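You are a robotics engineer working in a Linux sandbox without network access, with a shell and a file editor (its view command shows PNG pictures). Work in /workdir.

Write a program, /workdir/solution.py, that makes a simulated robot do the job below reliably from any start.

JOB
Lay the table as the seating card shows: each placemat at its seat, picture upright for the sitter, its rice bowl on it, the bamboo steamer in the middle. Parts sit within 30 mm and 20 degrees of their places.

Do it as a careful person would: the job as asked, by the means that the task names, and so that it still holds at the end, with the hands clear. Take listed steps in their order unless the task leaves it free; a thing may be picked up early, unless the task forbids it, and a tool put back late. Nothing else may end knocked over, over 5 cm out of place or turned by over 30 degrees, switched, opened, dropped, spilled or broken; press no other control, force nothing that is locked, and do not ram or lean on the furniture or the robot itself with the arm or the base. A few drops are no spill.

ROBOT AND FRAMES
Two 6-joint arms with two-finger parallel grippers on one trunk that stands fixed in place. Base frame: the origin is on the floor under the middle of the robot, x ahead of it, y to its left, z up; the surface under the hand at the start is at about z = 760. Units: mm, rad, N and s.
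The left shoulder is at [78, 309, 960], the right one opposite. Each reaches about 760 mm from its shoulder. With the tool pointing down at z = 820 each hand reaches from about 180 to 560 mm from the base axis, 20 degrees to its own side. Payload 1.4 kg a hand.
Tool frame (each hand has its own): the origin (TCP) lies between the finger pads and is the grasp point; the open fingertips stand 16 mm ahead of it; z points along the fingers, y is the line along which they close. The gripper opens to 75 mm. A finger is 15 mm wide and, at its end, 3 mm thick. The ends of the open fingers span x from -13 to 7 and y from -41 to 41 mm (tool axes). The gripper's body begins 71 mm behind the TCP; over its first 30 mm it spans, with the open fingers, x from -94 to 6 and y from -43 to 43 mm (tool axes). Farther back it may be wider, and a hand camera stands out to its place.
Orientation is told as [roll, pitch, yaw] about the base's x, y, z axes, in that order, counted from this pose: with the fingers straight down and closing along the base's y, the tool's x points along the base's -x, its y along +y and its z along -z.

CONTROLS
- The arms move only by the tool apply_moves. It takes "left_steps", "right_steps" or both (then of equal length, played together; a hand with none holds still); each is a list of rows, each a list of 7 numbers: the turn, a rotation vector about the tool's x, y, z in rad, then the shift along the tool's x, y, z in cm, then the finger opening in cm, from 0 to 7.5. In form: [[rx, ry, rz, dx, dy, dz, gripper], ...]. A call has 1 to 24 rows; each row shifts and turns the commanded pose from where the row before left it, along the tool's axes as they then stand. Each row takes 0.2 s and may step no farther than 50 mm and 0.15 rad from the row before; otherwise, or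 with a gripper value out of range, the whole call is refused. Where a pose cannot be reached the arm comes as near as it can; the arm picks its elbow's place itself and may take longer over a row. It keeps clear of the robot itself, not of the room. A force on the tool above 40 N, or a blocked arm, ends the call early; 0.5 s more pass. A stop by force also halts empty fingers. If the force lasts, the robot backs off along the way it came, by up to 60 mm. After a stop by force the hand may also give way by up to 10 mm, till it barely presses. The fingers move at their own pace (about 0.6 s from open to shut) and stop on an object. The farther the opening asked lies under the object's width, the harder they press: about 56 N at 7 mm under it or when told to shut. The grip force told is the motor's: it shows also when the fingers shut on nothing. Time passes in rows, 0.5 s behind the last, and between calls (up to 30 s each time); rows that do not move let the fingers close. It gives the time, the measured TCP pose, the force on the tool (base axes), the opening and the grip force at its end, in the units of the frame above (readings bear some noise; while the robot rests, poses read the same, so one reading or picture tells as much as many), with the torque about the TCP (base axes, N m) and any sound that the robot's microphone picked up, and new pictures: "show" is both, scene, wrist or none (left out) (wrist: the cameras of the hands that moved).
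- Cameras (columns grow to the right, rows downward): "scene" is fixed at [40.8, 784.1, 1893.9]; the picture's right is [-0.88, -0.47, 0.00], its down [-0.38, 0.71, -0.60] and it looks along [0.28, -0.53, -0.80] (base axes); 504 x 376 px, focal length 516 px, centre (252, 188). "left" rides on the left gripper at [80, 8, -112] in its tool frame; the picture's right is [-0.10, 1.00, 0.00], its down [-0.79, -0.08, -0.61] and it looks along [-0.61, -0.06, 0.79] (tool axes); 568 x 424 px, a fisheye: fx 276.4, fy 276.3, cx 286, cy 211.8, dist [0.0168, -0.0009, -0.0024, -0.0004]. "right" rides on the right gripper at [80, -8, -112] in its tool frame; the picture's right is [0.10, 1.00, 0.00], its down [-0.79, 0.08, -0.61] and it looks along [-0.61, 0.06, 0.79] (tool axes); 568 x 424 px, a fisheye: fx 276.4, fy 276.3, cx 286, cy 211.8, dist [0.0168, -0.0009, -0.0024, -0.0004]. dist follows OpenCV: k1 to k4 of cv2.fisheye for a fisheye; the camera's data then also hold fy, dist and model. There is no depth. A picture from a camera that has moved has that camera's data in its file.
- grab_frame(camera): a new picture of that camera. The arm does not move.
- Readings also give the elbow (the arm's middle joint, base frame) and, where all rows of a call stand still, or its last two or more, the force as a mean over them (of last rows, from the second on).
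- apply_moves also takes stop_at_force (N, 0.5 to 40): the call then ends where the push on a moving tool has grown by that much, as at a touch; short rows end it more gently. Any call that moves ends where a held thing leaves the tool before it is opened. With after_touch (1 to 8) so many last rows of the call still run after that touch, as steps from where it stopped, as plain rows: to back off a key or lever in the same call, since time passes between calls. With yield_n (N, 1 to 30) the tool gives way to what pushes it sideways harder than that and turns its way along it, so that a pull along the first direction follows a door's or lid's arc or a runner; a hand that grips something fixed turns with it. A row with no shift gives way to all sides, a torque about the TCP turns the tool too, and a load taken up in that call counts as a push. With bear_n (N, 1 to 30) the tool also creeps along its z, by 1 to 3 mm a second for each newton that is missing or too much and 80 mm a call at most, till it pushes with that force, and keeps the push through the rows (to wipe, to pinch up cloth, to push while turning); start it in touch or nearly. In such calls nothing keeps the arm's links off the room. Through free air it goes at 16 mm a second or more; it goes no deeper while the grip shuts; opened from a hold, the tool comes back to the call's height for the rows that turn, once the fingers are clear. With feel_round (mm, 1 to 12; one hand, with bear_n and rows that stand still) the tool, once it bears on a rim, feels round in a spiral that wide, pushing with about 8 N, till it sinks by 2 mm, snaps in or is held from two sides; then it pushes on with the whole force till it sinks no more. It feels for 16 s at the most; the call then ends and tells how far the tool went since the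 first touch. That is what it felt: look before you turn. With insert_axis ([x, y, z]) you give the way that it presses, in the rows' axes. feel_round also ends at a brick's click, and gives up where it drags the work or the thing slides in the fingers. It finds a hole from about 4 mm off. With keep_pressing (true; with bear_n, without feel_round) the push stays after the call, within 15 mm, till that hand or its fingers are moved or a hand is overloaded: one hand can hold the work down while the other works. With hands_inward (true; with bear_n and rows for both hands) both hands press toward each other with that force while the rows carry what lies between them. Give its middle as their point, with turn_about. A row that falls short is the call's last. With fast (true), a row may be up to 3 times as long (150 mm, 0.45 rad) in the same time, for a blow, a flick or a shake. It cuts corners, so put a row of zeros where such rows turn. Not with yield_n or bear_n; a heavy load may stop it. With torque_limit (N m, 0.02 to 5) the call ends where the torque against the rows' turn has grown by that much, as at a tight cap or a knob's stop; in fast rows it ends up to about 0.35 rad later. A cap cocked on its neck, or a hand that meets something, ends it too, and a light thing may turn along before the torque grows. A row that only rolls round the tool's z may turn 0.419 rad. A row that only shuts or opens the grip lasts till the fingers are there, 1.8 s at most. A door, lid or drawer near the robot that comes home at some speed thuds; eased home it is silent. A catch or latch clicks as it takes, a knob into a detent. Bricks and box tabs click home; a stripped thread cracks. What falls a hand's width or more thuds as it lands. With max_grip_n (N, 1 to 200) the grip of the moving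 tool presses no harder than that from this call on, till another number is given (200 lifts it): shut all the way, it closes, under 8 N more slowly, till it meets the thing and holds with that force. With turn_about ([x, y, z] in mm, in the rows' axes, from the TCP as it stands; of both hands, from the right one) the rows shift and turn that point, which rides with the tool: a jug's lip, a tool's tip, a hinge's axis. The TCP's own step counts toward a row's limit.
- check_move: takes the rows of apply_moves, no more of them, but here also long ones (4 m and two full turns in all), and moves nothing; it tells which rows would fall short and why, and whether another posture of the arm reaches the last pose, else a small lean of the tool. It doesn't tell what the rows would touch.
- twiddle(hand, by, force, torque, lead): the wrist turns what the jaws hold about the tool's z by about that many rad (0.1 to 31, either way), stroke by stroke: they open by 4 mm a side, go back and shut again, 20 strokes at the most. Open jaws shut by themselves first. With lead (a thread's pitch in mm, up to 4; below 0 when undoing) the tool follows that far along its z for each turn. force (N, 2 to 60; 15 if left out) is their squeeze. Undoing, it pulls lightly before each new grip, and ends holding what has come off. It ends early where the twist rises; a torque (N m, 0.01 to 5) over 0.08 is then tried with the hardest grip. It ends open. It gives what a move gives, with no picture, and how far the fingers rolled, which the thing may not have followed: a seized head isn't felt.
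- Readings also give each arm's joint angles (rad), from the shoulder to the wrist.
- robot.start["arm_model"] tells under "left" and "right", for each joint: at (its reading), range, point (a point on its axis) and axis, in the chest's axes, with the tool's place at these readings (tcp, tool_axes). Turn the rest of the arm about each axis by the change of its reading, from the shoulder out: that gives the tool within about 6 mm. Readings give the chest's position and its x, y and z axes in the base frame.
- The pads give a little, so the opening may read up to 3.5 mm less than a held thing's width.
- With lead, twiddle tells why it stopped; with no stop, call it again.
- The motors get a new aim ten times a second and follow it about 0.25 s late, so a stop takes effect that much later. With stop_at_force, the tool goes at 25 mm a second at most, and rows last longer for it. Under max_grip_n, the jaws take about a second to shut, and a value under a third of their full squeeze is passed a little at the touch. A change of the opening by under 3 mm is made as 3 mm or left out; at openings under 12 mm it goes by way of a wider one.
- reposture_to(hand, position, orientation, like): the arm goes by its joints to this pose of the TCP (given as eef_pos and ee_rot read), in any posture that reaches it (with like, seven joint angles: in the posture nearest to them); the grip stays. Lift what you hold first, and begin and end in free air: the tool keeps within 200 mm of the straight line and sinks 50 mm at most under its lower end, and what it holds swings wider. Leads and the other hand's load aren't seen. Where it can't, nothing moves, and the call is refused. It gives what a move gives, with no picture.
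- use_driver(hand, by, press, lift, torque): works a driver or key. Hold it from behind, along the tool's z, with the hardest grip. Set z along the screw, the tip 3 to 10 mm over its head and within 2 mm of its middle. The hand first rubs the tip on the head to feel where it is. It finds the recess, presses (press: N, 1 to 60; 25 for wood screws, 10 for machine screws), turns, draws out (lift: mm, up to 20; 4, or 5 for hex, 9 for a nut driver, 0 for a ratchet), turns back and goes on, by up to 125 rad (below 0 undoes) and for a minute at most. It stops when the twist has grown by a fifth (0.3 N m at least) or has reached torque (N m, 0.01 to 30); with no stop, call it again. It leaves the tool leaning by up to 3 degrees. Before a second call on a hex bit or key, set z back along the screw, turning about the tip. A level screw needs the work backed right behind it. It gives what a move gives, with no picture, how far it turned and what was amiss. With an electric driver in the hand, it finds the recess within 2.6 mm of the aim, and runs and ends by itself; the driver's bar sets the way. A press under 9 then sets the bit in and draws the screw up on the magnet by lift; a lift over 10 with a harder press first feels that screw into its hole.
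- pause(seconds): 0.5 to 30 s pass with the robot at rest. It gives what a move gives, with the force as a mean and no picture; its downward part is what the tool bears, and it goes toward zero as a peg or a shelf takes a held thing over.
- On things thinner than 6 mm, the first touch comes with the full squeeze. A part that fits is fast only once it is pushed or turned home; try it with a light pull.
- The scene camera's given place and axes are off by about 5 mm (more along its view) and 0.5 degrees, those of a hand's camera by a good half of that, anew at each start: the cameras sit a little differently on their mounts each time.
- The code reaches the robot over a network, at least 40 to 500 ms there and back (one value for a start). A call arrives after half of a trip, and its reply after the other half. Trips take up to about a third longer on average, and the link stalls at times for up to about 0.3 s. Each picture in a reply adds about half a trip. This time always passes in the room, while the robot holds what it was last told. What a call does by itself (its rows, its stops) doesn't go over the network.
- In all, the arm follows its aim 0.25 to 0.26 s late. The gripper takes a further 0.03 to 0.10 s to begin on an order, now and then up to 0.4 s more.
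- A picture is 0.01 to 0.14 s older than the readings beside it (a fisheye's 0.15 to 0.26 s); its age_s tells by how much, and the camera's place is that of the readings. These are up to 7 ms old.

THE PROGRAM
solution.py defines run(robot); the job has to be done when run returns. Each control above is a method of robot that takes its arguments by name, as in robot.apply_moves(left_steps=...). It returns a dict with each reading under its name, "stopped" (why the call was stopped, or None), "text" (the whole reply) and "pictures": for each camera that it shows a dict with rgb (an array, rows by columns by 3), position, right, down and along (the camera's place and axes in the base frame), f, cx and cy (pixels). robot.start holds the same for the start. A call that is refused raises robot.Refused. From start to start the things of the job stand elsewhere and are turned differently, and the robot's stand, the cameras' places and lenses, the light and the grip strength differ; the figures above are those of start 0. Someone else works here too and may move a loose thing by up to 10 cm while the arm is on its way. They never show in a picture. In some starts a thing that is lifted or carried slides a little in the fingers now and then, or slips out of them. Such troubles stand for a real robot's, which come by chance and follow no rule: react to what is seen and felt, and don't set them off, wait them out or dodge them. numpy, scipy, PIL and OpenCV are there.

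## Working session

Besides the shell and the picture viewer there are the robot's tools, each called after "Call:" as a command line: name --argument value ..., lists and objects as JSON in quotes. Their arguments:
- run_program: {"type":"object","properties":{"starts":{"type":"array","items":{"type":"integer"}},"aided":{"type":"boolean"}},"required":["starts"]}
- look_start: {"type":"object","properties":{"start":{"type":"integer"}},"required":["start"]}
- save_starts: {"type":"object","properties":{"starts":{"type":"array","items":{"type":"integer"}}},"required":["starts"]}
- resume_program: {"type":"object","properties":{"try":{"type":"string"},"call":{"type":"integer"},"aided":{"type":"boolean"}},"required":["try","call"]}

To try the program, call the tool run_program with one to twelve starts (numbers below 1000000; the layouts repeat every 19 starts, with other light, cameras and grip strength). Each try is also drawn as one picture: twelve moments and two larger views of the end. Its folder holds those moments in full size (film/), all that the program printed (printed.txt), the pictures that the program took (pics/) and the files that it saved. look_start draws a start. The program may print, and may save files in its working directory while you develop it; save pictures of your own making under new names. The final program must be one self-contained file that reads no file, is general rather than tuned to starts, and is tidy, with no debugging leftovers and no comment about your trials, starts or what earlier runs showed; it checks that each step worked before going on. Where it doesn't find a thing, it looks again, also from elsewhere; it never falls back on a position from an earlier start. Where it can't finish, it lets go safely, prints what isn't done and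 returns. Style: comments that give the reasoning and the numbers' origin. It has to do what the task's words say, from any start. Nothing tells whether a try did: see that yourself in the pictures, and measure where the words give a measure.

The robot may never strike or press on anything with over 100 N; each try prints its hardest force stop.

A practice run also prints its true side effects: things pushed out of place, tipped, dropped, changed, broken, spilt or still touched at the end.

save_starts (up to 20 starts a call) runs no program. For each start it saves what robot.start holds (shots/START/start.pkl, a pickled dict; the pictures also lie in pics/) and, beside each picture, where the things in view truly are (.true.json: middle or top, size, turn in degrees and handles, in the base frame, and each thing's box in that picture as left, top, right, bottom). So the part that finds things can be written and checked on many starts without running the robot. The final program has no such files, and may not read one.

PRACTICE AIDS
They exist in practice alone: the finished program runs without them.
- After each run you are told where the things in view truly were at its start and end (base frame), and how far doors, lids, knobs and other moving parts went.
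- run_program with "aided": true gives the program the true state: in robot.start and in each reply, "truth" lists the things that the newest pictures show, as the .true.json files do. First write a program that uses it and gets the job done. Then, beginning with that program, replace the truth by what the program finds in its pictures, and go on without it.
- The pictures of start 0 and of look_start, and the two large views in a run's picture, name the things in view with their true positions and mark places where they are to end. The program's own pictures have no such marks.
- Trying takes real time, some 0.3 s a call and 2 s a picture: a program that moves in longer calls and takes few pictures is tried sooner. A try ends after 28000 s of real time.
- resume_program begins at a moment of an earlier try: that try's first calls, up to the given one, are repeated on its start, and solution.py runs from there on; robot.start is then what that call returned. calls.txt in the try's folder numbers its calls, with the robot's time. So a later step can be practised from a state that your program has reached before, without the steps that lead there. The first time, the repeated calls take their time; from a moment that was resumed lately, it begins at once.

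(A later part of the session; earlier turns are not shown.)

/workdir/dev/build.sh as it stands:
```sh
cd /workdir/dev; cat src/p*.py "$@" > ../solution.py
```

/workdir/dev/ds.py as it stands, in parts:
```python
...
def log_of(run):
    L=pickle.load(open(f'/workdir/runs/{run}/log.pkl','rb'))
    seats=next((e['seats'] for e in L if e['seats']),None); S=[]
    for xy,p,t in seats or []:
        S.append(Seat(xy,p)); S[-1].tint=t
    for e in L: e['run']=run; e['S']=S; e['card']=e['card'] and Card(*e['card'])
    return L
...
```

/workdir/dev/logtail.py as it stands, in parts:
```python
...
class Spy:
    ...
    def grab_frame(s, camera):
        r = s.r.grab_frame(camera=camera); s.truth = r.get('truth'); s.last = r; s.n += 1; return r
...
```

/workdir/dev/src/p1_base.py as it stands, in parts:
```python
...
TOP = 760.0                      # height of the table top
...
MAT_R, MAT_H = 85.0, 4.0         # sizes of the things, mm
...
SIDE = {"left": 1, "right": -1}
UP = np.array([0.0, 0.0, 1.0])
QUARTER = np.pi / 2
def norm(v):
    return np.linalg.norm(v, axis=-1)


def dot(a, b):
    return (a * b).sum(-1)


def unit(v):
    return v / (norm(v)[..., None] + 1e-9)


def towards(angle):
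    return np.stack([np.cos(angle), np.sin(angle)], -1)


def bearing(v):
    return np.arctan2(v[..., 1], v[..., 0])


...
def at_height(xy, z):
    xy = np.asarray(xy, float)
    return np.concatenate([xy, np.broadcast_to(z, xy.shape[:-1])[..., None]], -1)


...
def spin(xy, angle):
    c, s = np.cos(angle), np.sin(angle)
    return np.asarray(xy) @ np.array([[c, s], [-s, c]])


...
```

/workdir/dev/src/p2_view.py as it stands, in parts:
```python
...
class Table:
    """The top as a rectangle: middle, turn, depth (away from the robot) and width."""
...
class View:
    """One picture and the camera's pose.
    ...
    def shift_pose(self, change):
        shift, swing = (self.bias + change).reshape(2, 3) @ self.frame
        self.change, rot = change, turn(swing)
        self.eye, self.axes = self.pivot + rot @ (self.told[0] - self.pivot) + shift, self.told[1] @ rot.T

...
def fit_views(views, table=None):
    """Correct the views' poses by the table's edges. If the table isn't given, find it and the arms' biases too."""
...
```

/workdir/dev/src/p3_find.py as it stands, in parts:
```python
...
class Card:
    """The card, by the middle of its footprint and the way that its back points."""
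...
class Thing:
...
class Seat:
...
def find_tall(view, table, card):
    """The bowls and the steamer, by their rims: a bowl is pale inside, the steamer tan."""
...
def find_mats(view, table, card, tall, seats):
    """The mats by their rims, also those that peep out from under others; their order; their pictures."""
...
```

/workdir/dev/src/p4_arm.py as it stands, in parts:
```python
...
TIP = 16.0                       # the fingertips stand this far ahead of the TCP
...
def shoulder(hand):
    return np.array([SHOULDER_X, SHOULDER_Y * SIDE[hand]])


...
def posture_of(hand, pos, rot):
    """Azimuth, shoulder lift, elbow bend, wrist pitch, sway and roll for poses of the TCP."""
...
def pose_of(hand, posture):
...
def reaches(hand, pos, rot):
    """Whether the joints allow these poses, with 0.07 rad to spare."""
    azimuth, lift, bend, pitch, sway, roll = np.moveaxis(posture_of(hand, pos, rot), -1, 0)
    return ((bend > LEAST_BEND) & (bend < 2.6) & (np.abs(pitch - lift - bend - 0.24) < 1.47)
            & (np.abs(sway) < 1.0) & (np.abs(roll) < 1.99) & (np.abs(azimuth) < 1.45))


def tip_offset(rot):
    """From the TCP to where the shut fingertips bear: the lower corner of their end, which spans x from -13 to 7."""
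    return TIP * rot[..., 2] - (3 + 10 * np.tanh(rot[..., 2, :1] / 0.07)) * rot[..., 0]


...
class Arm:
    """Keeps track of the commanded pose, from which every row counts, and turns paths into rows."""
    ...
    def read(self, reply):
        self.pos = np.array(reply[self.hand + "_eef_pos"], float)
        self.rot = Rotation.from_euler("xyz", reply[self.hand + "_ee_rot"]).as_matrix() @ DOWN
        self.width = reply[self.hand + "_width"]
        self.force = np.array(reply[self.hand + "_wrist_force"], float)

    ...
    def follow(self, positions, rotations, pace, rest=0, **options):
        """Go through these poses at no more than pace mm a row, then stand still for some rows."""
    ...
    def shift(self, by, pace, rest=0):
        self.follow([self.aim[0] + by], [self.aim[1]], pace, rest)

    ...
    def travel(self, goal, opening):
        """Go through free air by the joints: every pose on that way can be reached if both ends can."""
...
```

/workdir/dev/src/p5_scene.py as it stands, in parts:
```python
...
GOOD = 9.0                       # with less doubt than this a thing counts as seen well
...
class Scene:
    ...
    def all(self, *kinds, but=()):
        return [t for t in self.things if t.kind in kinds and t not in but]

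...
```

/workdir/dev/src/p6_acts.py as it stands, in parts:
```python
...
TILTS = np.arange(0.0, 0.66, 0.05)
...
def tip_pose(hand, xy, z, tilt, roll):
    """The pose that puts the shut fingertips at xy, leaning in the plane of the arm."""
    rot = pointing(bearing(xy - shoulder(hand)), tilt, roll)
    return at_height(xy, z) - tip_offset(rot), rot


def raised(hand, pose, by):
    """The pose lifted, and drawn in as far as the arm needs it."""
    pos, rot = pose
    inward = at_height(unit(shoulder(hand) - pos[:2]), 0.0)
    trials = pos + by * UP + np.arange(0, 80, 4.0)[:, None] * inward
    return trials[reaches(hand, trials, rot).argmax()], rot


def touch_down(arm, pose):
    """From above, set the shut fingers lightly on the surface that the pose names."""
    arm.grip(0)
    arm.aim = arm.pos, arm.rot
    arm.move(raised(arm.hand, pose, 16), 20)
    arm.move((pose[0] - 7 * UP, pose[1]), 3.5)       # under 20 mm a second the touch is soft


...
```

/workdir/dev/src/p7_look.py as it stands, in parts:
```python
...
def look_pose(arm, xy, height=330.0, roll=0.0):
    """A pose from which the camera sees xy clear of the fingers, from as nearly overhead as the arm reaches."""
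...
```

View /workdir/dev/a.png

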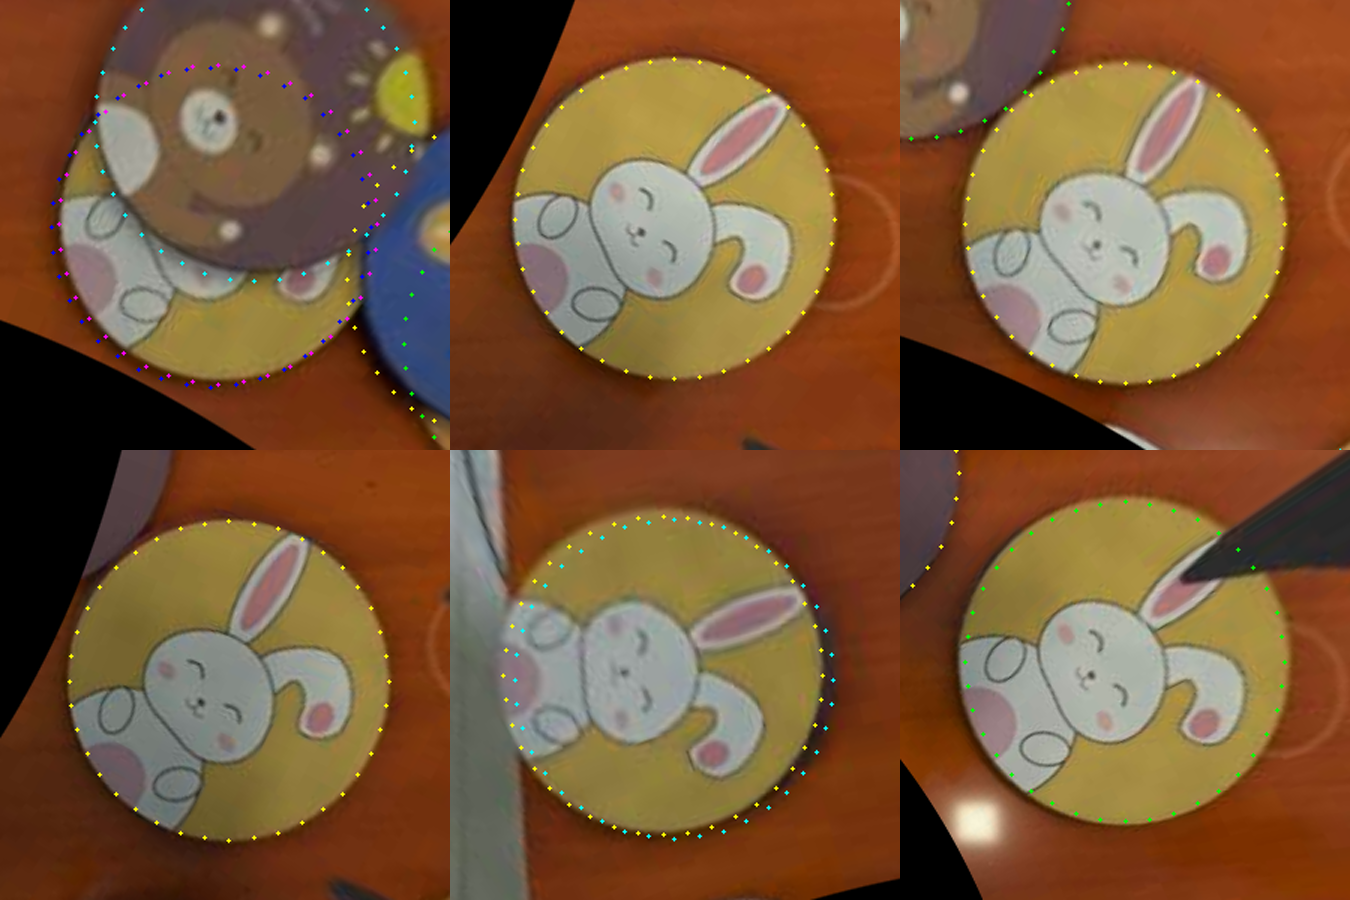

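```bash
cd /workdir; grep -n "def nudge" -A48 dev/src_ctx4/p6*.py | cut -c1-170; grep -n "def plan_nudge" -A30 dev/src_ctx4/p6*.py | cut -c1-170; for r in runs/021_start0 runs/025_*; do echo $r; (cat $r/dbg.txt 2>/dev/null || cat $r/printed.txt) | grep -i -A3 "STEP.*nudge" | cut -c1-200 | head -24; done
```

```text
145:def nudge(arm, mat, direction, rot, sink):
146-    """Push the top mat of a stack by itself.
147-
148-    Only an arm at rest holds its height to a millimetre. So the fingers feel the mat's top,
149-    hover beside its rim, sink mm lower, and push it by opening.
150-    """
151-    along = towards(direction)
152-    touch_down(arm, (at_height(mat.xy - 55 * along, TOP + 2 * MAT_H) - TIP * rot[:, 2], rot))
153-    level = arm.tip[2] - sink
154-    arm.shift(14 * UP, 7)
155-    spot = mat.xy - (MAT_R + 10) * along
156-    arm.shift(at_height(spot - arm.tip[:2], 0.0), 12)
157-    arm.shift(at_height(spot - arm.tip[:2], 0.0), 12)
158-    for _ in range(12):
159-        off = level - arm.tip[2]
160-        DBG("  hover", round(-off, 1), arm.tip[:2] - spot, np.degrees(Rotation.from_matrix(arm.rot @ rot.T).as_rotvec()))
161-        if abs(off) < 0.6:
162-            break
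163-        arm.shift(np.clip(0.8 * off, -3, 3) * UP, 3, rest=1)
164-    for opening in (25, 50, 75):
165-        arm.grip(opening)
166-        DBG("  open", round(arm.tip[2] - level, 1), arm.tip[:2] - spot)
167-    arm.move(raised(arm.hand, arm.aim, 80), 25)
168-
169-
170-CARD_SPREAD = 180.0              # the card's weight rests on the corners of its foot, this far from its middle
171-
172-
173-def plan_card_push(scene, seat, home):
174-    """A push on the card's face, by the corner nearest to the seat: (fingertip path, hand, tilt, roll) or None.
175-
176-    A pushed thing both yields and turns, in the ratio that the spread of its footing sets.
177-    Of the pushes that keep its middle near its first place (home), take the least that frees the seat.
178-    """
179-    foot = scene.card_foot
180-    across = unit(foot[0] - foot[1])
181-    back = spin(across, -QUARTER)
182-    middle = foot.mean(0) + CARD_DEPTH / 2 * back
183-    spot = foot.mean(0) + np.sign((seat.xy - middle) @ across) * (norm(foot[0] - foot[1]) / 2 - 22) * across + 9 * back
184-    lever = spot - middle
185-    trials = []
186-    for slant in np.linspace(-0.55, 0.55, 7):
187-        for length in range(8, 100, 4):
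188-            push = length * spin(back, slant)
189-            shift = (CARD_SPREAD ** 2 * push + lever * (lever @ push)) / (CARD_SPREAD ** 2 + lever @ lever)
190-            angle = (lever[0] * shift[1] - lever[1] * shift[0]) / CARD_SPREAD ** 2
191-            gap = card_gap(middle + shift + spin(foot - middle, angle), seat.xy) - MAT_R
192-            strayed = norm(middle + shift - home)
193-            if strayed < 43:
132:def plan_nudge(scene, mat, direction):
133-    """A hand and tool axes with which the opening fingers push the mat this way, or None."""
134-    spots = mat.xy - np.array([[55.0], [MAT_R + 10]]) * towards(direction)
135-    for tilt in TILTS[TILTS <= 0.5]:
136-        for hand in sorted(SIDE, key=lambda h: norm(spots[1] - shoulder(h))):
137-            for yaw in (direction - QUARTER, direction + QUARTER):
138-                for rot in (pointing(yaw, tilt, 0.0), pointing(yaw, -tilt, 0.0)):
139-                    pos = at_height(spots, TOP + 10) - TIP * rot[:, 2]
140-                    if reaches(hand, pos, rot).all() and scene.headroom(pos, rot, 75).min() > 10:
141-                        return hand, rot
142-    return None
143-
144-
145-def nudge(arm, mat, direction, rot, sink):
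146-    """Push the top mat of a stack by itself.
147-
148-    Only an arm at rest holds its height to a millimetre. So the fingers feel the mat's top,
149-    hover beside its rim, sink mm lower, and push it by opening.
150-    """
151-    along = towards(direction)
152-    touch_down(arm, (at_height(mat.xy - 55 * along, TOP + 2 * MAT_H) - TIP * rot[:, 2], rot))
153-    level = arm.tip[2] - sink
154-    arm.shift(14 * UP, 7)
155-    spot = mat.xy - (MAT_R + 10) * along
156-    arm.shift(at_height(spot - arm.tip[:2], 0.0), 12)
157-    arm.shift(at_height(spot - arm.tip[:2], 0.0), 12)
158-    for _ in range(12):
159-        off = level - arm.tip[2]
160-        DBG("  hover", round(-off, 1), arm.tip[:2] - spot, np.degrees(Rotation.from_matrix(arm.rot @ rot.T).as_rotvec()))
161-        if abs(off) < 0.6:
162-            break
runs/021_start0
STEP nudge a mat over the one below right rabbit [544.  67.] askew -23 t=142 to [544.  87.]
  hover 2.6 [-0.3  0.9] [ 0.2 -0.3 -0.4]
  hover 2.3 [-0.3  0.9] [ 0.2 -0.3 -0.4]
  hover 2.3 [-0.6  1.1] [ 0.2 -0.5 -0.4]
--
STEP nudge a mat over the one below left rabbit [546.  78.] askew -24 t=174 to [549.5  97.7]
  hover 3.8 [-1.9 -2.2] [ 0.4 -0.8  0.2]
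  hover 0.4 [-2.4 -1.7] [ 0.5 -0.6  0.2]
  open 0.4 [-2.7 -3.1]
runs/025_start0
STEP nudge a mat over the one below right rabbit [544.  67.] askew -23 t=162 to [544.  87.] 
  hover 3.1 [-0.8 -0.5] [ 0.4 -0.7 -0.2]
  hover 2.0 [-0.7 -1.1] [ 0.4 -0.6 -0.2]
  hover 1.9 [-0.7 -0.9] [ 0.4 -0.6 -0.2]
--
STEP nudge a mat over the one below left rabbit [545.  79.] askew -24 t=194 to [548.5  98.7] 
  hover 6.4 [-0.8  0.7] [-0.2 -0.4  0. ]
  hover 4.0 [-1.2  0.8] [-0.  -0.2  0.1]
  hover -0.2 [-2.4  1.6] [0.2 0.1 0. ]
--
STEP nudge a mat over the one below right dog [ 519. -135.] askew -44 t=328 to [ 525.8 -153.8] 
  hover 1.2 [-3.9 -2.7] [-0.4  0.8 -0. ]
  hover 0.8 [-4.1 -2.9] [-0.4  0.8 -0. ]
  hover 0.8 [-4.1 -2.8] [-0.4  0.8 -0. ]
--
STEP nudge a mat over the one below right dog [ 530. -161.] askew -45 t=356 to [ 542.9 -176.3] 
  hover 5.9 [0.1 0.9] [0.1 0.3 0.5]
  hover 6.8 [1.9 2. ] [ 0.3 -0.1  0.4]
  hover 4.2 [2.3 2.5] [ 0.4 -0.2  0.4]
runs/025_start12
runs/025_start16
STEP nudge a mat over the one below left rabbit [460.  77.] askew -29 t=147 to [472.9  92.3] 
  hover 3.1 [0.6 0.4] [ 0.7 -0.7 -0.2]
  hover 2.3 [0.5 0.4] [ 0.6 -0.7 -0.2]
  hover 0.5 [-0.4  1.1] [ 0.7 -0.6 -0.2]
--
STEP nudge a mat over the one below left rabbit [473.  96.] askew -31 t=163 to [485.9 111.3] 
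  hover 5.3 [ 2.  -0.4] [ 0.4 -0.3 -0.3]
  hover 5.2 [ 2.5 -1. ] [ 0.2 -0.6 -0.3]
  hover 3.1 [ 2.8 -1.1] [ 0.2 -0.5 -0.3]
--
STEP nudge a mat over the one below right dog [455. -96.] askew -54 t=238 to [ 472.3 -106. ] 
  hover 3.4 [-1.6 -0.1] [-0.8  0.6  0.6]
  hover 3.1 [-0.7  0.8] [-0.6  0.3  0.6]
  hover 2.6 [0.1 1.5] [-0.5  0.2  0.6]
--
STEP nudge a mat over the one below right dog [447. -91.] askew -54 t=267 to [ 464.3 -101. ] 
  hover 3.0 [-1.1 -1.1] [-0.6  0.5  0.2]
  hover 2.2 [-0.1 -0.1] [-0.4  0.4  0.1]
  hover 2.3 [-0.1  0.1] [-0.4  0.4  0.2]
--
STEP nudge a mat over the one below right dog [428. -85.] askew -51 t=293 to [446.8 -91.8] 
  hover 2.9 [-1.1 -1.3] [-0.5  0.6  0.4]
  hover 3.0 [ 1.1 -0.2] [-0.2  0.3  0.3]
  hover 2.4 [1.3 1.2] [-0.1  0.1  0.4]
runs/025_start4
runs/025_start7
runs/025_start8
```

```bash
cd /workdir; cat > dev/t47.py <<'E'
import re,glob,os,pickle,numpy as np
np.set_printoptions(precision=0,suppress=True)
for r in ['runs/021_start0']+sorted(glob.glob('runs/025_*')):
    f=r+'/dbg.txt' if os.path.exists(r+'/dbg.txt') else r+'/printed.txt'
    B=open(f).read().split('STEP ')
    for i,b in enumerate(B):
        if b.startswith('nudge'):
            L=b.split('\n'); print(r[5:],L[0][31:90],'| nhover',sum('hover' in l for l in L),[l.split()[1] for l in L if 'hover' in l][-1:],[l.split()[1] for l in L if 'open' in l],[l.strip()[:150] for l in L[1:] if 'hover' not in l and 'open' not in l and l.strip()][:2])
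E
python3 dev/t47.py
```

```text
021_start0 right rabbit [544.  67.] askew -23 t=142 to [544.  87.] | nhover 12 ['1.0'] ['2.3', '2.7', '3.5'] ['seen rabbit placemat off expected by [ 2. -9.] z 766.0 tilt 0 turned 1', 'seen dog placemat off expected by [-1. -5.] z 766.0 tilt 0 turned -4']
021_start0 left rabbit [546.  78.] askew -24 t=174 to [549.5  97.7] | nhover 2 ['0.4'] ['0.4', '-0.9', '-0.6'] ['seen cat placemat off expected by [ -4. -13.] z 762.0 tilt 0 turned -2', 'seen rabbit placemat off expected by [ 5.5 13.3] z 766.0 tilt 0 turned -2']
025_start0 right rabbit [544.  67.] askew -23 t=162 to [544.  87.]  | nhover 9 ['0.3'] ['1.7', '2.4', '2.8'] ['seen cat placemat off expected by [-1. -5.] z 762.0 tilt 0 turned -2', 'seen rabbit placemat off expected by [ 1. -8.] z 766.0 tilt 0 turned 1']
025_start0 left rabbit [545.  79.] askew -24 t=194 to [548.5  98.7]  | nhover 3 ['-0.2'] ['1.6', '0.2', '-1.5'] ['seen cat placemat off expected by [-1. -8.] z 762.0 tilt 0 turned 1', 'seen rabbit placemat off expected by [ 5.5 15.3] z 766.0 tilt 0 turned -2']
025_start0 right dog [ 519. -135.] askew -44 t=328 to [ 525.8 -153.8]  | nhover 7 ['0.6'] ['0.3', '1.2', '1.1'] ['seen cat placemat off expected by [ 3. -7.] z 762.0 tilt 0 turned -1', 'seen dog placemat off expected by [ 4.2 -7.2] z 766.0 tilt 0 turned 1']
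025_start0 right dog [ 530. -161.] askew -45 t=356 to [ 542.9 -176.3]  | nhover 4 ['0.1'] ['-0.2', '0.7', '0.2'] ['seen cat placemat off expected by [ 5. -5.] z 762.0 tilt 0 turned 0', 'seen dog placemat off expected by [ 5.1 -7.7] z 766.0 tilt 0 turned -2']
025_start16 left rabbit [460.  77.] askew -29 t=147 to [472.9  92.3]  | nhover 3 ['0.5'] ['0.7', '0.5', '0.6'] ['seen rabbit placemat off expected by [0.1 3.7] z 766.0 tilt 0 turned 2']
025_start16 left rabbit [473.  96.] askew -31 t=163 to [485.9 111.3]  | nhover 5 ['0.1'] ['0.1', '1.0', '1.5'] ['seen rabbit placemat off expected by [-5.9  1.7] z 766.0 tilt 0 turned 3', 'seen pink bear placemat off expected by [-21. -21.] z 762.0 tilt 0 turned 3']
025_start16 right dog [455. -96.] askew -54 t=238 to [ 472.3 -106. ]  | nhover 12 ['0.9'] ['1.0', '2.5', '-1.2'] ['seen cat placemat off expected by [-3.  2.] z 762.0 tilt 0 turned -1', 'seen pink bear placemat off expected by [-3.  2.] z 762.0 tilt 0 turned -1']
025_start16 right dog [447. -91.] askew -54 t=267 to [ 464.3 -101. ]  | nhover 12 ['1.1'] ['1.4', '2.2', '3.3'] ['seen cat placemat off expected by [-20.   7.] z 762.0 tilt 0 turned -3', 'seen pink bear placemat off expected by [-7.  5.] z 762.0 tilt 0 turned -3']
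025_start16 right dog [428. -85.] askew -51 t=293 to [446.8 -91.8]  | nhover 12 ['0.6'] ['0.6', '0.5', '0.9'] ['seen cat placemat off expected by [24. -8.] z 762.0 tilt 0 turned 3', 'seen pink bear placemat off expected by [ 8. -4.] z 762.0 tilt 0 turned 4']
025_start16 right dog [452. -92.] askew -54 t=320 to [ 464.9 -107.3]  | nhover 12 ['0.9'] ['1.2', '2.3', '2.9'] ['seen cat placemat off expected by [-15.  17.] z 762.0 tilt 0 turned -1', 'seen pink bear placemat off expected by [-11.  16.] z 762.0 tilt 0 turned -2']
025_start16 right dog [436. -75.] askew -53 t=345 to [453.3 -85. ]  | nhover 12 ['0.6'] ['1.0', '1.2', '-0.2'] ['seen cat placemat off expected by [-12.   5.] z 762.0 tilt 0 turned -1', 'seen pink bear placemat off expected by [-5.  3.] z 762.0 tilt 0 turned -1']
025_start16 right dog [425. -70.] askew -52 t=370 to [437.9 -54.7]  | nhover 5 ['0.3'] ['0.2', '-1.0', '-0.7'] ['seen cat placemat off expected by [4. 6.] z 762.0 tilt 0 turned 0', 'seen pink bear placemat off expected by [3. 6.] z 762.0 tilt 0 turned 2']
025_start16 right dog [436. -55.] askew -52 t=391 to [448.9 -39.7]  | nhover 9 ['-0.5'] ['-0.5', '-0.6', '-0.4'] ['seen cat placemat off expected by [10. 12.] z 762.0 tilt 0 turned 1', 'seen pink bear placemat off expected by [ 3. 12.] z 762.0 tilt 0 turned 3']
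025_start16 right dog [448. -40.] askew -52 t=415 to [460.9 -24.7]  | nhover 5 ['0.5'] ['0.3', '-0.1', '-0.0'] ['seen cat placemat off expected by [10. 15.] z 762.0 tilt 0 turned 0', 'seen pink bear placemat off expected by [ 4. 15.] z 762.0 tilt 0 turned 4']
025_start16 right dog [460. -22.] askew -53 t=435 to [472.9  -6.7]  | nhover 7 ['0.4'] ['0.2', '0.4', '0.4'] ['seen cat placemat off expected by [4. 5.] z 762.0 tilt 0 turned 0', 'seen pink bear placemat off expected by [2. 5.] z 762.0 tilt 0 turned 1']
025_start16 right dog [470.  -7.] askew -54 t=457 to [482.9   8.3]  | nhover 7 ['0.2'] ['-1.6', '-1.0', '0.2'] ['seen cat placemat off expected by [ 7. 11.] z 762.0 tilt 0 turned 0', 'seen pink bear placemat off expected by [ 3. 11.] z 762.0 tilt 0 turned 2']
025_start16 right dog [479.   8.] askew -56 t=480 to [491.9  23.3]  | nhover 1 ['0.5'] ['2.0', '3.1', '4.0'] ['seen cat placemat off expected by [ 8. 10.] z 762.0 tilt 0 turned 1', 'seen pink bear placemat off expected by [ 2. 11.] z 762.0 tilt 0 turned 4']
```

```bash
cd /workdir
cp -r dev/src dev/src_029; grep -n "apply_moves" runs/029_start1/calls.txt | sed -n 1,3p | cut -c1-200; sed -n 384,392p runs/029_start1/calls.txt | cut -c1-160
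cat > dev/e41.py <<'E'

np.set_printoptions(precision=1, suppress=True, linewidth=250)
import pickle
OUT = open('dbg.txt', 'w')
def DBG(*a): print(*a, file=OUT, flush=True)
STIFFNESS = np.array([80, 80, 80, 10, 10, 10]) * 1e3
JOINTS = np.eye(6); JOINTS[1:3, 3] = 1
def pressing(hand, xy, z, tilt, roll, push):
    pos, rot = tip_pose(hand, xy, z, tilt, roll)
    posture, corner = posture_of(hand, pos, rot), np.einsum("...i,...ij->...j", tip_offset(rot), rot)
    moved, turned = pose_of(hand, posture[..., None, :] + 1e-3 * JOINTS)
    levers = (moved + dot(turned, corner[..., None, None, :]) - at_height(xy, z)[..., None, :]) / 1e-3
    return pose_of(hand, posture + dot(levers, push[..., None, :]) / STIFFNESS @ JOINTS)
def tip_of(arm, xy, tilt, roll):
    rot = tip_pose(arm.hand, xy, TOP, tilt, roll)[1]
    return arm.pos + arm.rot @ (tip_offset(rot) @ rot)
def drag2(arm, path, tilt, rolls, level, force, mu=0.6):
    touch_down(arm, tip_pose(arm.hand, path[0], TOP + level * MAT_H, tilt, rolls[0]))
    tip = tip_of(arm, path[0], tilt, rolls[0])
    DBG('  touch', tip[:2] - path[0], tip[2])
    arm.move(pressing(arm.hand, path[0], tip[2] - 3, tilt, rolls[0], -force * UP), 5)
    tip = tip_of(arm, path[0], tilt, rolls[0])
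    DBG('  pressed', tip[:2] - path[0], tip[2])
    course = bearing(np.gradient(path, axis=0))
    pushes = force * at_height(mu * towards(course), -1.0)
    lead = 5 * towards(course[0])
    for first in range(1, len(path), 5):
        part = slice(first, first + 5)
        leads = np.array([spin(lead, angle - course[first - 1]) for angle in course[part]])
        arm.follow(*pressing(arm.hand, path[part] + leads, tip[2] - 3, tilt, rolls[part], pushes[part]), 20)
        tip = tip_of(arm, path[part][-1], tilt, rolls[part][-1])
        DBG("  slide err", path[part][-1] - tip[:2], "lead", leads[-1], "z", round(tip[2]), 'F', arm.force, 'dq', np.degrees(posture_of(arm.hand, *arm.aim) - posture_of(arm.hand, arm.pos, arm.rot)), 'bend %.2f' % posture_of(arm.hand, arm.pos, arm.rot)[2])
        lead = leads[-1] + 0.8 * (path[part][-1] - tip[:2])
        lead *= min(1, 30 / (norm(lead) + 1e-9))
    for _ in range(2):
        short = path[-1] - tip_of(arm, path[-1], tilt, rolls[-1])[:2]
        if not 3 < norm(short) < 25: break
        arm.shift(at_height(short, 0.0), 8)
    DBG('  end', path[-1] - tip_of(arm, path[-1], tilt, rolls[-1])[:2])
    here = arm.pos, arm.rot
    arm.follow([here[0] - 4 * UP, here[0] + 10 * UP], [here[1]] * 2, 8)
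    arm.move(raised(arm.hand, arm.aim, 75), 30)
def skim(arm, xy, sense, gain):
    hand = arm.hand; out = xy - shoulder(hand)
    along = np.arange(-MAT_R - 22, 16, 7.5)
    path = shoulder(hand) + norm(out) * towards(bearing(out) + sense * along / norm(out))
    roll = next(r for r in (QUARTER, -QUARTER) if tip_pose(hand, path[0], TOP, 0, r)[1][:2, 0] @ (path[1] - path[0]) > 0)
    tilt = next(t for t in TILTS if reaches(hand, *tip_pose(hand, path, TOP + 8, t, roll)).all())
    def pose(xy, z):
        rot = tip_pose(hand, xy, z, tilt, roll)[1]
        return at_height(xy, z) - rot @ [7, 0, TIP], rot
    tip = lambda: arm.pos + arm.rot @ [7, 0, TIP]
    on = path[5]
    arm.travel(raised(hand, pose(on, TOP + 8), 85), 75)
    touch_down(arm, pose(on, TOP + 8)); top = tip()[2]
    arm.move(pose(on, TOP + 28), 10); arm.move(pose(path[0], TOP + 28), 20)
    touch_down(arm, pose(path[0], TOP)); table = tip()[2]
    zs = []
    for _ in range(8):
        arm.shift((8 if not zs else 3) * UP, 4, rest=1); zs.append(tip()[2] - table)
        if zs[-1] > 1.5: break
    z = (arm.aim[0] + arm.aim[1] @ [7, 0, TIP])[2]
    targets = np.linspace(3, 8, len(path)); hs = []
    for first in range(1, len(path), 2):
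        part = slice(first, first + 2)
        z += gain * (targets[first - 1] - (tip()[2] - table)) + 2 * (targets[1] - targets[0])
        arm.follow(*pose(path[part], z), 8); hs.append(tip()[2] - table)
    arm.move(raised(hand, arm.aim, 75), 30)
    print(hand, 'tilt %.2f' % tilt, 'top %.1f' % (top - table), 'lift', np.array(zs), 'h', np.array(hs), 'dir', unit(path[-1] - path[0]))
def run(robot):
    A = {h: Arm(robot, h) for h in SIDE}
    def rest(h): A[h].travel(look_pose(A[h], shoulder(h) + 330 * towards(0.3 * SIDE[h])), 75)
    def truth(h, xy):
        A[h].travel(look_pose(A[h], np.array(xy, float)), 75)
        return {t['name'].split()[0]: (np.array(t['centre'][:2]), t['yaw']) for t in robot.grab_frame(camera=h)['truth'] if t['name'].endswith('mat')}
    rest('right'); T = truth('left', (556, 75))
    for h, sense, gain in (('left', -1, 0.0), ('left', 1, 0.5), ('left', -1, 0.5), ('right', -1, 0.5), ('right', 1, 0.0), ('right', -1, 0.5)):
        rest('left' if h == 'right' else 'right')
        try: skim(A[h], T['rabbit'][0], sense, gain)
        except (Hindered, StopIteration) as e: print('fail', e); A[h].move(raised(h, A[h].aim, 80), 15)
        N = truth(h, T['rabbit'][0]); print('   rabbit', N['rabbit'][0] - T['rabbit'][0], 'pink', N['pink'][0] - T['pink'][0], 'offset', N['rabbit'][0] - N['pink'][0]); T = N
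    rest('right'); h = 'left'; T = truth(h, (657, 247))
    for force, press, move, r0, r1 in ((4, (0, 64), (0, 100), 1.0, 0.3), (4, (30, 0), (-90, 0), 0.0, 0.0), (4, (10, 0), (90, 0), 0.0, 0.0), (4, (-64, 0), (-70, -20), 1.2, 1.2), (4, (0, 74), (80, 20), 1.2, 0.6), (5.5, (0, -64), (-40, -60), -1.2, -0.6)):
        xy, yaw = T['brown']; path = xy + press + np.linspace(0, 1, 11)[:, None] * move; rolls = np.linspace(r0, r1, 11)
        tilt = next((t for t in np.arange(0, 0.8, 0.05) if reaches(h, *tip_pose(h, path, TOP + 8, t, rolls)).all()), None)
        if tilt is None: print('no reach', xy); continue
        A[h].travel(raised(h, tip_pose(h, path[0], TOP + 4, tilt, rolls[0]), 85), 75); DBG('DRAG', move, tilt)
        try: drag2(A[h], path, tilt, rolls, 1, force)
        except Hindered as e: print(e); A[h].move(raised(h, A[h].aim, 80), 15)
        T = truth(h, xy + move); new, y2 = T['brown']
        print('N', force, 'tilt %.2f' % tilt, 'far %.0f' % norm(path[0] - shoulder(h)), 'move', move, 'press point got', new + spin(press, np.radians(y2 - yaw)) - xy - press, 'turn', y2 - yaw)
E
sh dev/build.sh e41.py
```

```text
1:1 2.2 s apply_moves
2:2 4.0 s apply_moves
4:4 7.1 s apply_moves
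384 696.6 s grab_frame
385 701.2 s apply_moves
386 705.4 s apply_moves
387 705.5 s grab_frame
388 709.5 s apply_moves
389 709.7 s grab_frame
390 711.5 s apply_moves
391 712.9 s apply_moves
392 715.0 s apply_moves
```

Call:
resume_program --try "029_start1" --call 386 --aided true

```text
start 1: the program crashed; ended at 805 s after 74 calls; force stops 2, the hardest at 40 N; side effects: none; picture: runs/031_start1/film.png
truly, at the start (base frame, mm): cat placemat middle [496.0, -110.0, 762.0], turned -28.0 degrees; rice bowl middle [355.0, 164.0, 789.0], turned 174.0 degrees; rabbit placemat middle [551.0, 73.0, 766.0], turned -158.0 degrees; rice bowl middle [311.0, 321.0, 789.0], turned 84.0 degrees; pink bear placemat middle [560.0, 74.0, 762.0], turned 87.0 degrees; rice bowl middle [515.0, 283.0, 789.0], turned 41.0 degrees; brown bear placemat middle [489.0, -28.0, 770.0], turned -166.0 degrees; rice bowl middle [346.0, -484.0, 789.0], turned -51.0 degrees; dog placemat middle [517.0, -97.0, 766.0], turned 47.0 degrees; rice bowl middle [318.0, -233.0, 789.0], turned -88.0 degrees; bamboo steamer middle [567.0, -380.0, 786.0], turned -37.0 degrees
truly, at the end (base frame, mm): cat placemat middle [337.0, -31.0, 762.0], turned -95.0 degrees; rice bowl middle [355.0, 164.0, 789.0], turned 174.0 degrees; rabbit placemat middle [585.0, 121.0, 766.0], turned -157.0 degrees; rice bowl middle [311.0, 321.0, 789.0], turned 84.0 degrees; pink bear placemat middle [562.0, 75.0, 762.0], turned 88.0 degrees; rice bowl middle [348.0, 473.0, 789.0], turned 88.0 degrees; brown bear placemat middle [658.0, 244.0, 762.0], turned -120.0 degrees; rice bowl middle [337.0, -564.0, 789.0], turned -70.0 degrees; dog placemat middle [592.0, -509.0, 762.0], turned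 4.0 degrees; rice bowl middle [318.0, -233.0, 789.0], turned -88.0 degrees; bamboo steamer middle [381.0, -404.0, 786.0], turned -51.0 degrees
left tilt 0.20 top 4.0 lift [0.6 2. ] h [ 4.7  4.2  5.8  7.9  6.4  7.7 11.3 11. ] dir [-0.3 -0.9]
   rabbit [ 0. -1.] pink [0. 0.] offset [-5.  0.]
left tilt 0.20 top 6.3 lift [0.4 0.3 3.5] h [ 5.9  4.4  5.8  5.4  6.   8.3 10.2  9.7] dir [0.5 0.9]
   rabbit [30. 52.] pink [1. 1.] offset [24. 51.]
left tilt 0.20 top 4.1 lift [2.4] h [3.5 3.7 6.2 5.3 4.7 9.4 7.1 9.2] dir [-0.2 -1. ]
   rabbit [-1. -5.] pink [0. 0.] offset [23. 46.]
fail 
Traceback (most recent call last):
  File "solution.py", line 1860, in run
    try: skim(A[h], T['rabbit'][0], sense, gain)
         ~~~~^^^^^^^^^^^^^^^^^^^^^^^^^^^^^^^^^^^
  File "solution.py", line 1829, in skim
    tilt = next(t for t in TILTS if reaches(hand, *tip_pose(hand, path, TOP + 8, t, roll)).all())
StopIteration

During handling of the above exception, another exception occurred:

Traceback (most recent call last):
  File "solution.py", line 1861, in run
    except (Hindered, StopIteration) as e: print('fail', e); A[h].move(raised(h, A[h].aim, 80), 15)
                                                             ~~~~~~~~~^^^^^^^^^^^^^^^^^^^^^^^^^^^^^
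  File "solution.py", line 702, in move
    self.follow([pose[0]], [pose[1]], pace)
    ~~~~~~~~~~~^^^^^^^^^^^^^^^^^^^^^^^^^^^^
  File "solution.py", line 699, in follow
    self.send(rows + [[0.0] * 6 + [self.opening / 10]] * rest, **options)
    ~~~~~~~~~^^^^^^^^^^^^^^^^^^^^^^^^^^^^^^^^^^^^^^^^^^^^^^^^^^^^^^^^^^^^
  File "solution.py", line 684, in send
    raise Hindered(f"{self.hand} arm: {reply['stopped'] or 'out of reach'}")
<run_path>.Hindered: right arm: out of reach
```

```bash
cd /workdir; python3 - <<'E'
s=open('dev/e41.py').read()
a=s.index("    rest('right'); T = truth('left', (556, 75))"); b=s.index("    rest('right'); h = 'left'")
sk=s[a:b]; s=s[:a]+s[b:]
sk=sk.replace("(('left', -1, 0.0), ('left', 1, 0.5), ('left', -1, 0.5), ('right', -1, 0.5), ('right', 1, 0.0), ('right', -1, 0.5))","(('left', -1, 0.5), ('left', 1, 0.5), ('left', -1, 0.5), ('left', 1, 0.3))")
s=s.replace("for force, press, move, r0, r1 in (","for force, press, move, r0, r1 in ((4, (0, 0), (0, 60), 1.0, 1.0), ")
s=s.replace("z += gain * (targets[first - 1] - (tip()[2] - table)) + 2 * (targets[1] - targets[0])","z += gain * (targets[first + 1] - (tip()[2] - table))").replace("np.linspace(3, 8, len(path))","np.linspace(3, 8.5, len(path) + 2)")
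open('dev/e41.py','w').write(s+sk)
E
sh dev/build.sh e41.py
```

```text
(no output)
```

Call:
resume_program --try "029_start1" --call 386 --aided true

```text
start 1: the program ran to its end; ended at 939 s after 164 calls; force stops 0; side effects: none; picture: runs/032_start1/film.png
truly, at the start (base frame, mm): cat placemat middle [496.0, -110.0, 762.0], turned -28.0 degrees; rice bowl middle [355.0, 164.0, 789.0], turned 174.0 degrees; rabbit placemat middle [551.0, 73.0, 766.0], turned -158.0 degrees; rice bowl middle [311.0, 321.0, 789.0], turned 84.0 degrees; pink bear placemat middle [560.0, 74.0, 762.0], turned 87.0 degrees; rice bowl middle [515.0, 283.0, 789.0], turned 41.0 degrees; brown bear placemat middle [489.0, -28.0, 770.0], turned -166.0 degrees; rice bowl middle [346.0, -484.0, 789.0], turned -51.0 degrees; dog placemat middle [517.0, -97.0, 766.0], turned 47.0 degrees; rice bowl middle [318.0, -233.0, 789.0], turned -88.0 degrees; bamboo steamer middle [567.0, -380.0, 786.0], turned -37.0 degrees
truly, at the end (base frame, mm): cat placemat middle [337.0, -31.0, 762.0], turned -95.0 degrees; rice bowl middle [355.0, 164.0, 789.0], turned 174.0 degrees; rabbit placemat middle [581.0, 114.0, 766.0], turned -157.0 degrees; rice bowl middle [311.0, 321.0, 789.0], turned 84.0 degrees; pink bear placemat middle [562.0, 74.0, 762.0], turned 88.0 degrees; rice bowl middle [348.0, 473.0, 789.0], turned 88.0 degrees; brown bear placemat middle [605.0, 320.0, 762.0], turned -129.0 degrees; rice bowl middle [337.0, -564.0, 789.0], turned -70.0 degrees; dog placemat middle [592.0, -509.0, 762.0], turned 4.0 degrees; rice bowl middle [318.0, -233.0, 789.0], turned -88.0 degrees; bamboo steamer middle [381.0, -404.0, 786.0], turned -51.0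 degrees; seating card middle [834.0, 97.0, 874.0], turned -86.0 degrees
N 4 tilt 0.50 far 601 move (0, 60) press point got [ 2. 61.] turn 4.0
N 4 tilt 0.65 far 604 move (0, 100) press point got [ 3.  97.2] turn 9.0
no reach [673. 403.]
no reach [673. 403.]
N 4 tilt 0.30 far 559 move (-70, -20) press point got [-66. -18.] turn 0.0
N 4 tilt 0.75 far 570 move (80, 20) press point got [10.  1.] turn 0.0
N 5.5 tilt 0.30 far 557 move (-40, -60) press point got [-36.  -61.3] turn -22.0
left tilt 0.20 top 3.8 lift [0.5 1.  3.5] h [ 5.2  4.5  5.1  5.8  6.7  6.2  7.4 11.1] dir [-0.3 -0.9]
   rabbit [0. 0.] pink [0. 0.] offset [-5.  1.]
left tilt 0.20 top 7.4 lift [0.9 0.9 2. ] h [3.8 5.4 6.7 6.3 6.2 8.6 8.3 8.4] dir [0.5 0.9]
   rabbit [28. 50.] pink [1. 1.] offset [22. 50.]
left tilt 0.20 top 5.4 lift [0.5 2. ] h [3.2 3.8 5.6 5.5 4.7 5.  6.5 6.3] dir [-0.2 -1. ]
   rabbit [ -3. -11.] pink [ 0. -1.] offset [19. 40.]
left tilt 0.20 top 3.2 lift [0.9 0.7 0.9 1.  2.5] h [5.1 4.1 6.  4.8 7.2 7.2 5.3 5.4] dir [0.4 0.9]
   rabbit [0. 0.] pink [0. 0.] offset [19. 40.]
```

```bash
cd /workdir; cut -c1-190 runs/032_start1/dbg.txt
```

```text
DRAG (0, 60) 0.5
  touch [ 0.9 -1.1] 762.4534298324822
  pressed [-0.1 -2. ] 761.2404995129891
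  slide err [-2.2  0.6] lead [0. 5.] z 761 F [ 2.2 -4.   5.6] dq [ 1.4  1.8  1.5  5.7  1.9 -0.2] bend 0.71
  slide err [-3.9 -0.8] lead [-1.8  5.5] z 761 F [-1.7 -3.5  3.8] dq [ 1.3  1.6  1.3  6.2  2.1 -0.3] bend 0.74
  end [-2.6 -1.3]
DRAG (0, 100) 0.65
  touch [2.2 1.7] 761.1694448071579
  pressed [1.3 0.6] 760.0332543559896
  slide err [-2.3 -7.5] lead [0. 5.] z 760 F [-3.8 -3.4  3.6] dq [ 0.9  1.5  1.7  5.2  1.7 -0.4] bend 0.82
  slide err [-1.7 -1.2] lead [-1.8 -1. ] z 760 F [ 5.9 -0.1  4.9] dq [1.  1.3 2.1 5.  1.9 0. ] bend 0.66
  end [-1.7 -1.2]
DRAG (-70, -20) 0.30000000000000004
  touch [0.4 0.2] 762.576894880009
  pressed [-0.2 -0.3] 761.7680247755362
  slide err [-3.3 -1.2] lead [-4.8 -1.4] z 761 F [8.3 1.2 2.4] dq [-0.3  1.8  1.4  9.7 -1.3 -1.1] bend 1.07
  slide err [-1.7  0.3] lead [-7.4 -2.3] z 761 F [4.9 1.6 3.8] dq [-0.3  1.5  1.9  9.5 -1.3 -1.4] bend 1.33
  end [-1.7  0.3]
DRAG (80, 20) 0.75
  touch [2.6 0.5] 760.6321955374692
  pressed [ 2.3 -0.7] 759.6941269714807
  slide err [-6.5  0.3] lead [4.9 1.2] z 757 F [-0.2 -0.5  3.4] dq [ 0.   1.6 -0.5  3.2 -0.8 -0.4] bend 1.07
  slide err [8.5 6.6] lead [-0.3  1.5] z 756 F [-14.7  -4.6   9.8] dq [ 0.4  2.5  0.4 -0.1 -0.7  0.3] bend 0.65
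  end [-1.1  2.5]
DRAG (-40, -60) 0.30000000000000004
  touch [ 0.2 -1. ] 761.2724449933697
  pressed [-0.5 -0.4] 760.1503810912615
  slide err [-3.   2.6] lead [-2.8 -4.2] z 760 F [3.6 3.1 5.7] dq [-1.2  2.1  2.3  9.1 -1.6  0.6] bend 0.81
  slide err [-2.6  3.1] lead [-5.2 -2. ] z 761 F [3.7 2.1 6.5] dq [-1.1  2.6  1.4  9.2 -2.   0.4] bend 0.93
  end [-1.5  2.8]
```

```bash
cd /workdir
cat dev/t39.py; cd dev; cat > t48.py <<'E'
import sys
exec(open('ds.py').read())
from multiprocessing import Pool
def prep(run):
    L=log_of(run); S=L[0]['S']; table=Table(next(e['table'] for e in L if e['table'] is not None)); card0=next(e['card'] for e in L if e['card'])
    bias={h:next((e['bias'] for e in L if e['hand']==h and e['table'] is not None),np.zeros(6)) for h in SIDE}
    out=[]
    for i,e in enumerate(L):
        if e['tag'] not in ('look_from','survey_table'): continue
        T=[t for t in e['truth'] or [] if t['name'].endswith('mat')]
        if not any(t['centre'][2]>764 for t in T) and i%4: continue
        p=dict(e['pic']); p['rgb']=cv2.imdecode(p['rgb'],1)
        v=View(p,NS(hand=e['hand'],rot=e['rot'],pos=e['pos'],bias=e['bias'] if e['table'] is not None else bias[e['hand']]))
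        fit_views([v],table); card=e['card'] or card0
        tall=find_tall(v,table,card)
        out.append(dict(run=run,i=i,e=e,bias=v.bias,change=v.change,table=table.values,card=(card.xy,card.yaw),tall=[(t.kind,t.xy) for t in tall],S=[(s.xy,s.picture) for s in S],T=T))
    for o in out: o['e']={k:o['e'][k] for k in ('pic','hand','rot','pos')}
    return out
if __name__=='__main__':
    with Pool(2) as P: R=sum(P.map(prep,sys.argv[1:]),[])
    pickle.dump(R,open('M.pkl','wb')); print(len(R))
E
time OMP_NUM_THREADS=1 timeout 560 python3 t48.py 028_start0 028_start4 029_start1 029_start12 029_start3 029_start5
```

```text
exec(open('ds.py').read())
import sys,re,time
for run in sys.argv[1:]:
    L=log_of(run); txt=open(f'/workdir/runs/{run}/dbg.txt').read()
    steps={int(m.group(2)):m for m in re.finditer(r'STEP (\d+) c(\d+) t\d+ (.*?) [lr] (\w+)\[ *(-?\d+) +(-?\d+)\](\S*) .*?press \[ *(\S+) +(\S+) *\]',txt)}
    for n,e in enumerate(L):
        if e['tag']!='last_look': continue
        c=max([k for k in steps if k<e['call']],default=None)
        if c is None or e['call']-c>5: continue
        m=steps[c]; xy=np.array([float(m.group(5)),float(m.group(6))]); t=Table(e['table'])
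        roll=posture_of(e['hand'],e['pos'],e['rot'])[5]; b=(e['bias'].reshape(2,3)@about(2,roll)).ravel()
        v=view_in(e,b); t0=time.time()
        flat=Flat(v,xy-130,xy+130,2.0,lambda p:at_height(p,TOP+MAT_H))
        merit=flat.ring_merit(MAT_R+.5,flat.seen)*(norm(flat.xy-xy)<25); p,r=flat.best_ring(merit,MAT_R+.5,flat.seen)
        sh=flat.rim_share(p,MAT_R,flat.seen)
        F=find_mats(v,t,e['card'],[],e['S']); f=min(F,key=lambda f:norm(f.xy-xy),default=None)
        tr=min((np.array(x['centre'][:2]) for x in e['truth'] if m.group(4) in x['name']),key=norm,default=np.full(2,np.nan))
        print(m.group(1),m.group(3)[:4],e['hand'][0],m.group(4),m.group(7),'roll %.1f'%roll,'press',m.group(8),m.group(9),'| off',(p-xy).round(),'r %.0f merit %.2f share %.2f'%(r,merit.max(),sh),'| full',f and ((f.xy-xy).round(),bool(f.seat),round(f.doubt)),'| true-map',tr-xy)
420
real	2m47.786s
user	3m48.352s
sys	0m18.890s
```

```bash
cd /workdir/dev; cat > t49.py <<'E'
import sys
exec(open('ds.py').read())
from multiprocessing import Pool
M=pickle.load(open('M.pkl','rb'))
def load(o):
    e=o['e']; p=dict(e['pic']); p['rgb']=cv2.imdecode(p['rgb'],1)
    v=View(p,NS(hand=e['hand'],rot=e['rot'],pos=e['pos'],bias=o['bias'])); v.shift_pose(o['change'])
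    return v,Table(o['table']),Card(*o['card']),[Thing(k,xy,v,1) for k,xy in o['tall']],[Seat(*s) for s in o['S']]
def one(n):
    o=M[n]; v,t,c,tall,S=load(o); F=find_mats(v,t,c,tall,S); T=o['T']; out=[]
    D=np.array([[norm(f.xy-x['centre'][:2]) for x in T] for f in F]).reshape(len(F),len(T))
    # a nearly hidden mat can't count as a match
    hid=[any(y['centre'][2]>x['centre'][2]+2 and norm(np.array(y['centre'][:2])-x['centre'][:2])<13 for y in T) for x in T]
    C=D+100*np.array(hid)-np.array([10.*bool(f.seat) for f in F]).reshape(-1,1) if len(F) and len(T) else D
    m=dict(zip(*linear_sum_assignment(np.minimum(C,40)))) if len(F) and len(T) else {}
    for i,f in enumerate(F):
        likely=bool(f.seat) or f.doubt<GOOD or any(u.seat and f in u.below for u in F)
        j=m.get(i); ok=j is not None and not hid[j] and D[i,j]<10+f.doubt
        near=min([norm(f.xy-g.xy) for g in F if g is not f],default=999)
        out.append((n,o['run'],o['i'],ok,likely,T[j]['name'][:4] if ok else None,D[i,j] if ok else (D[i].min() if len(T) else 999),f.doubt,near,bool(f.seat),f.xy,len(f.below),getattr(f,'dbg',None)))
    return out
if __name__=='__main__':
    with Pool(2) as P: R=sum(P.map(one,range(len(M))),[])
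    pickle.dump(R,open('/tmp/R.pkl','wb'))
    tp=[r for r in R if r[3] and r[4]]; fp=[r for r in R if not r[3] and r[4]]
    print('TP',len(tp),{k:sum(r[5]==k for r in tp) for k in {r[5] for r in tp}},'identified',sum(r[9] for r in tp),'err good',np.percentile([r[6] for r in tp if r[7]<GOOD],[50,90,99]),'FP',len(fp),'FP near<17',sum(r[8]<17 for r in fp),'TP near<17',sum(r[8]<17 for r in tp))
    for r in fp:
        if r[8]>=17 or len(sys.argv)>1: print(r[0],r[1][:3]+r[1][9:],r[2],'to truth %.0f doubt %.0f near %.0f'%r[6:9],r[9],r[10].round(),r[11],r[12])
E
time OMP_NUM_THREADS=1 python3 t49.py
```

```text
TP 1145 {'rabb': 203, 'cat ': 294, 'dog ': 294, 'brow': 225, 'pink': 129} identified 863 err good [ 4.1  6.9 10.7] FP 59 FP near<17 59 TP near<17 64
real	2m20.425s
user	4m30.131s
sys	0m0.402s
```

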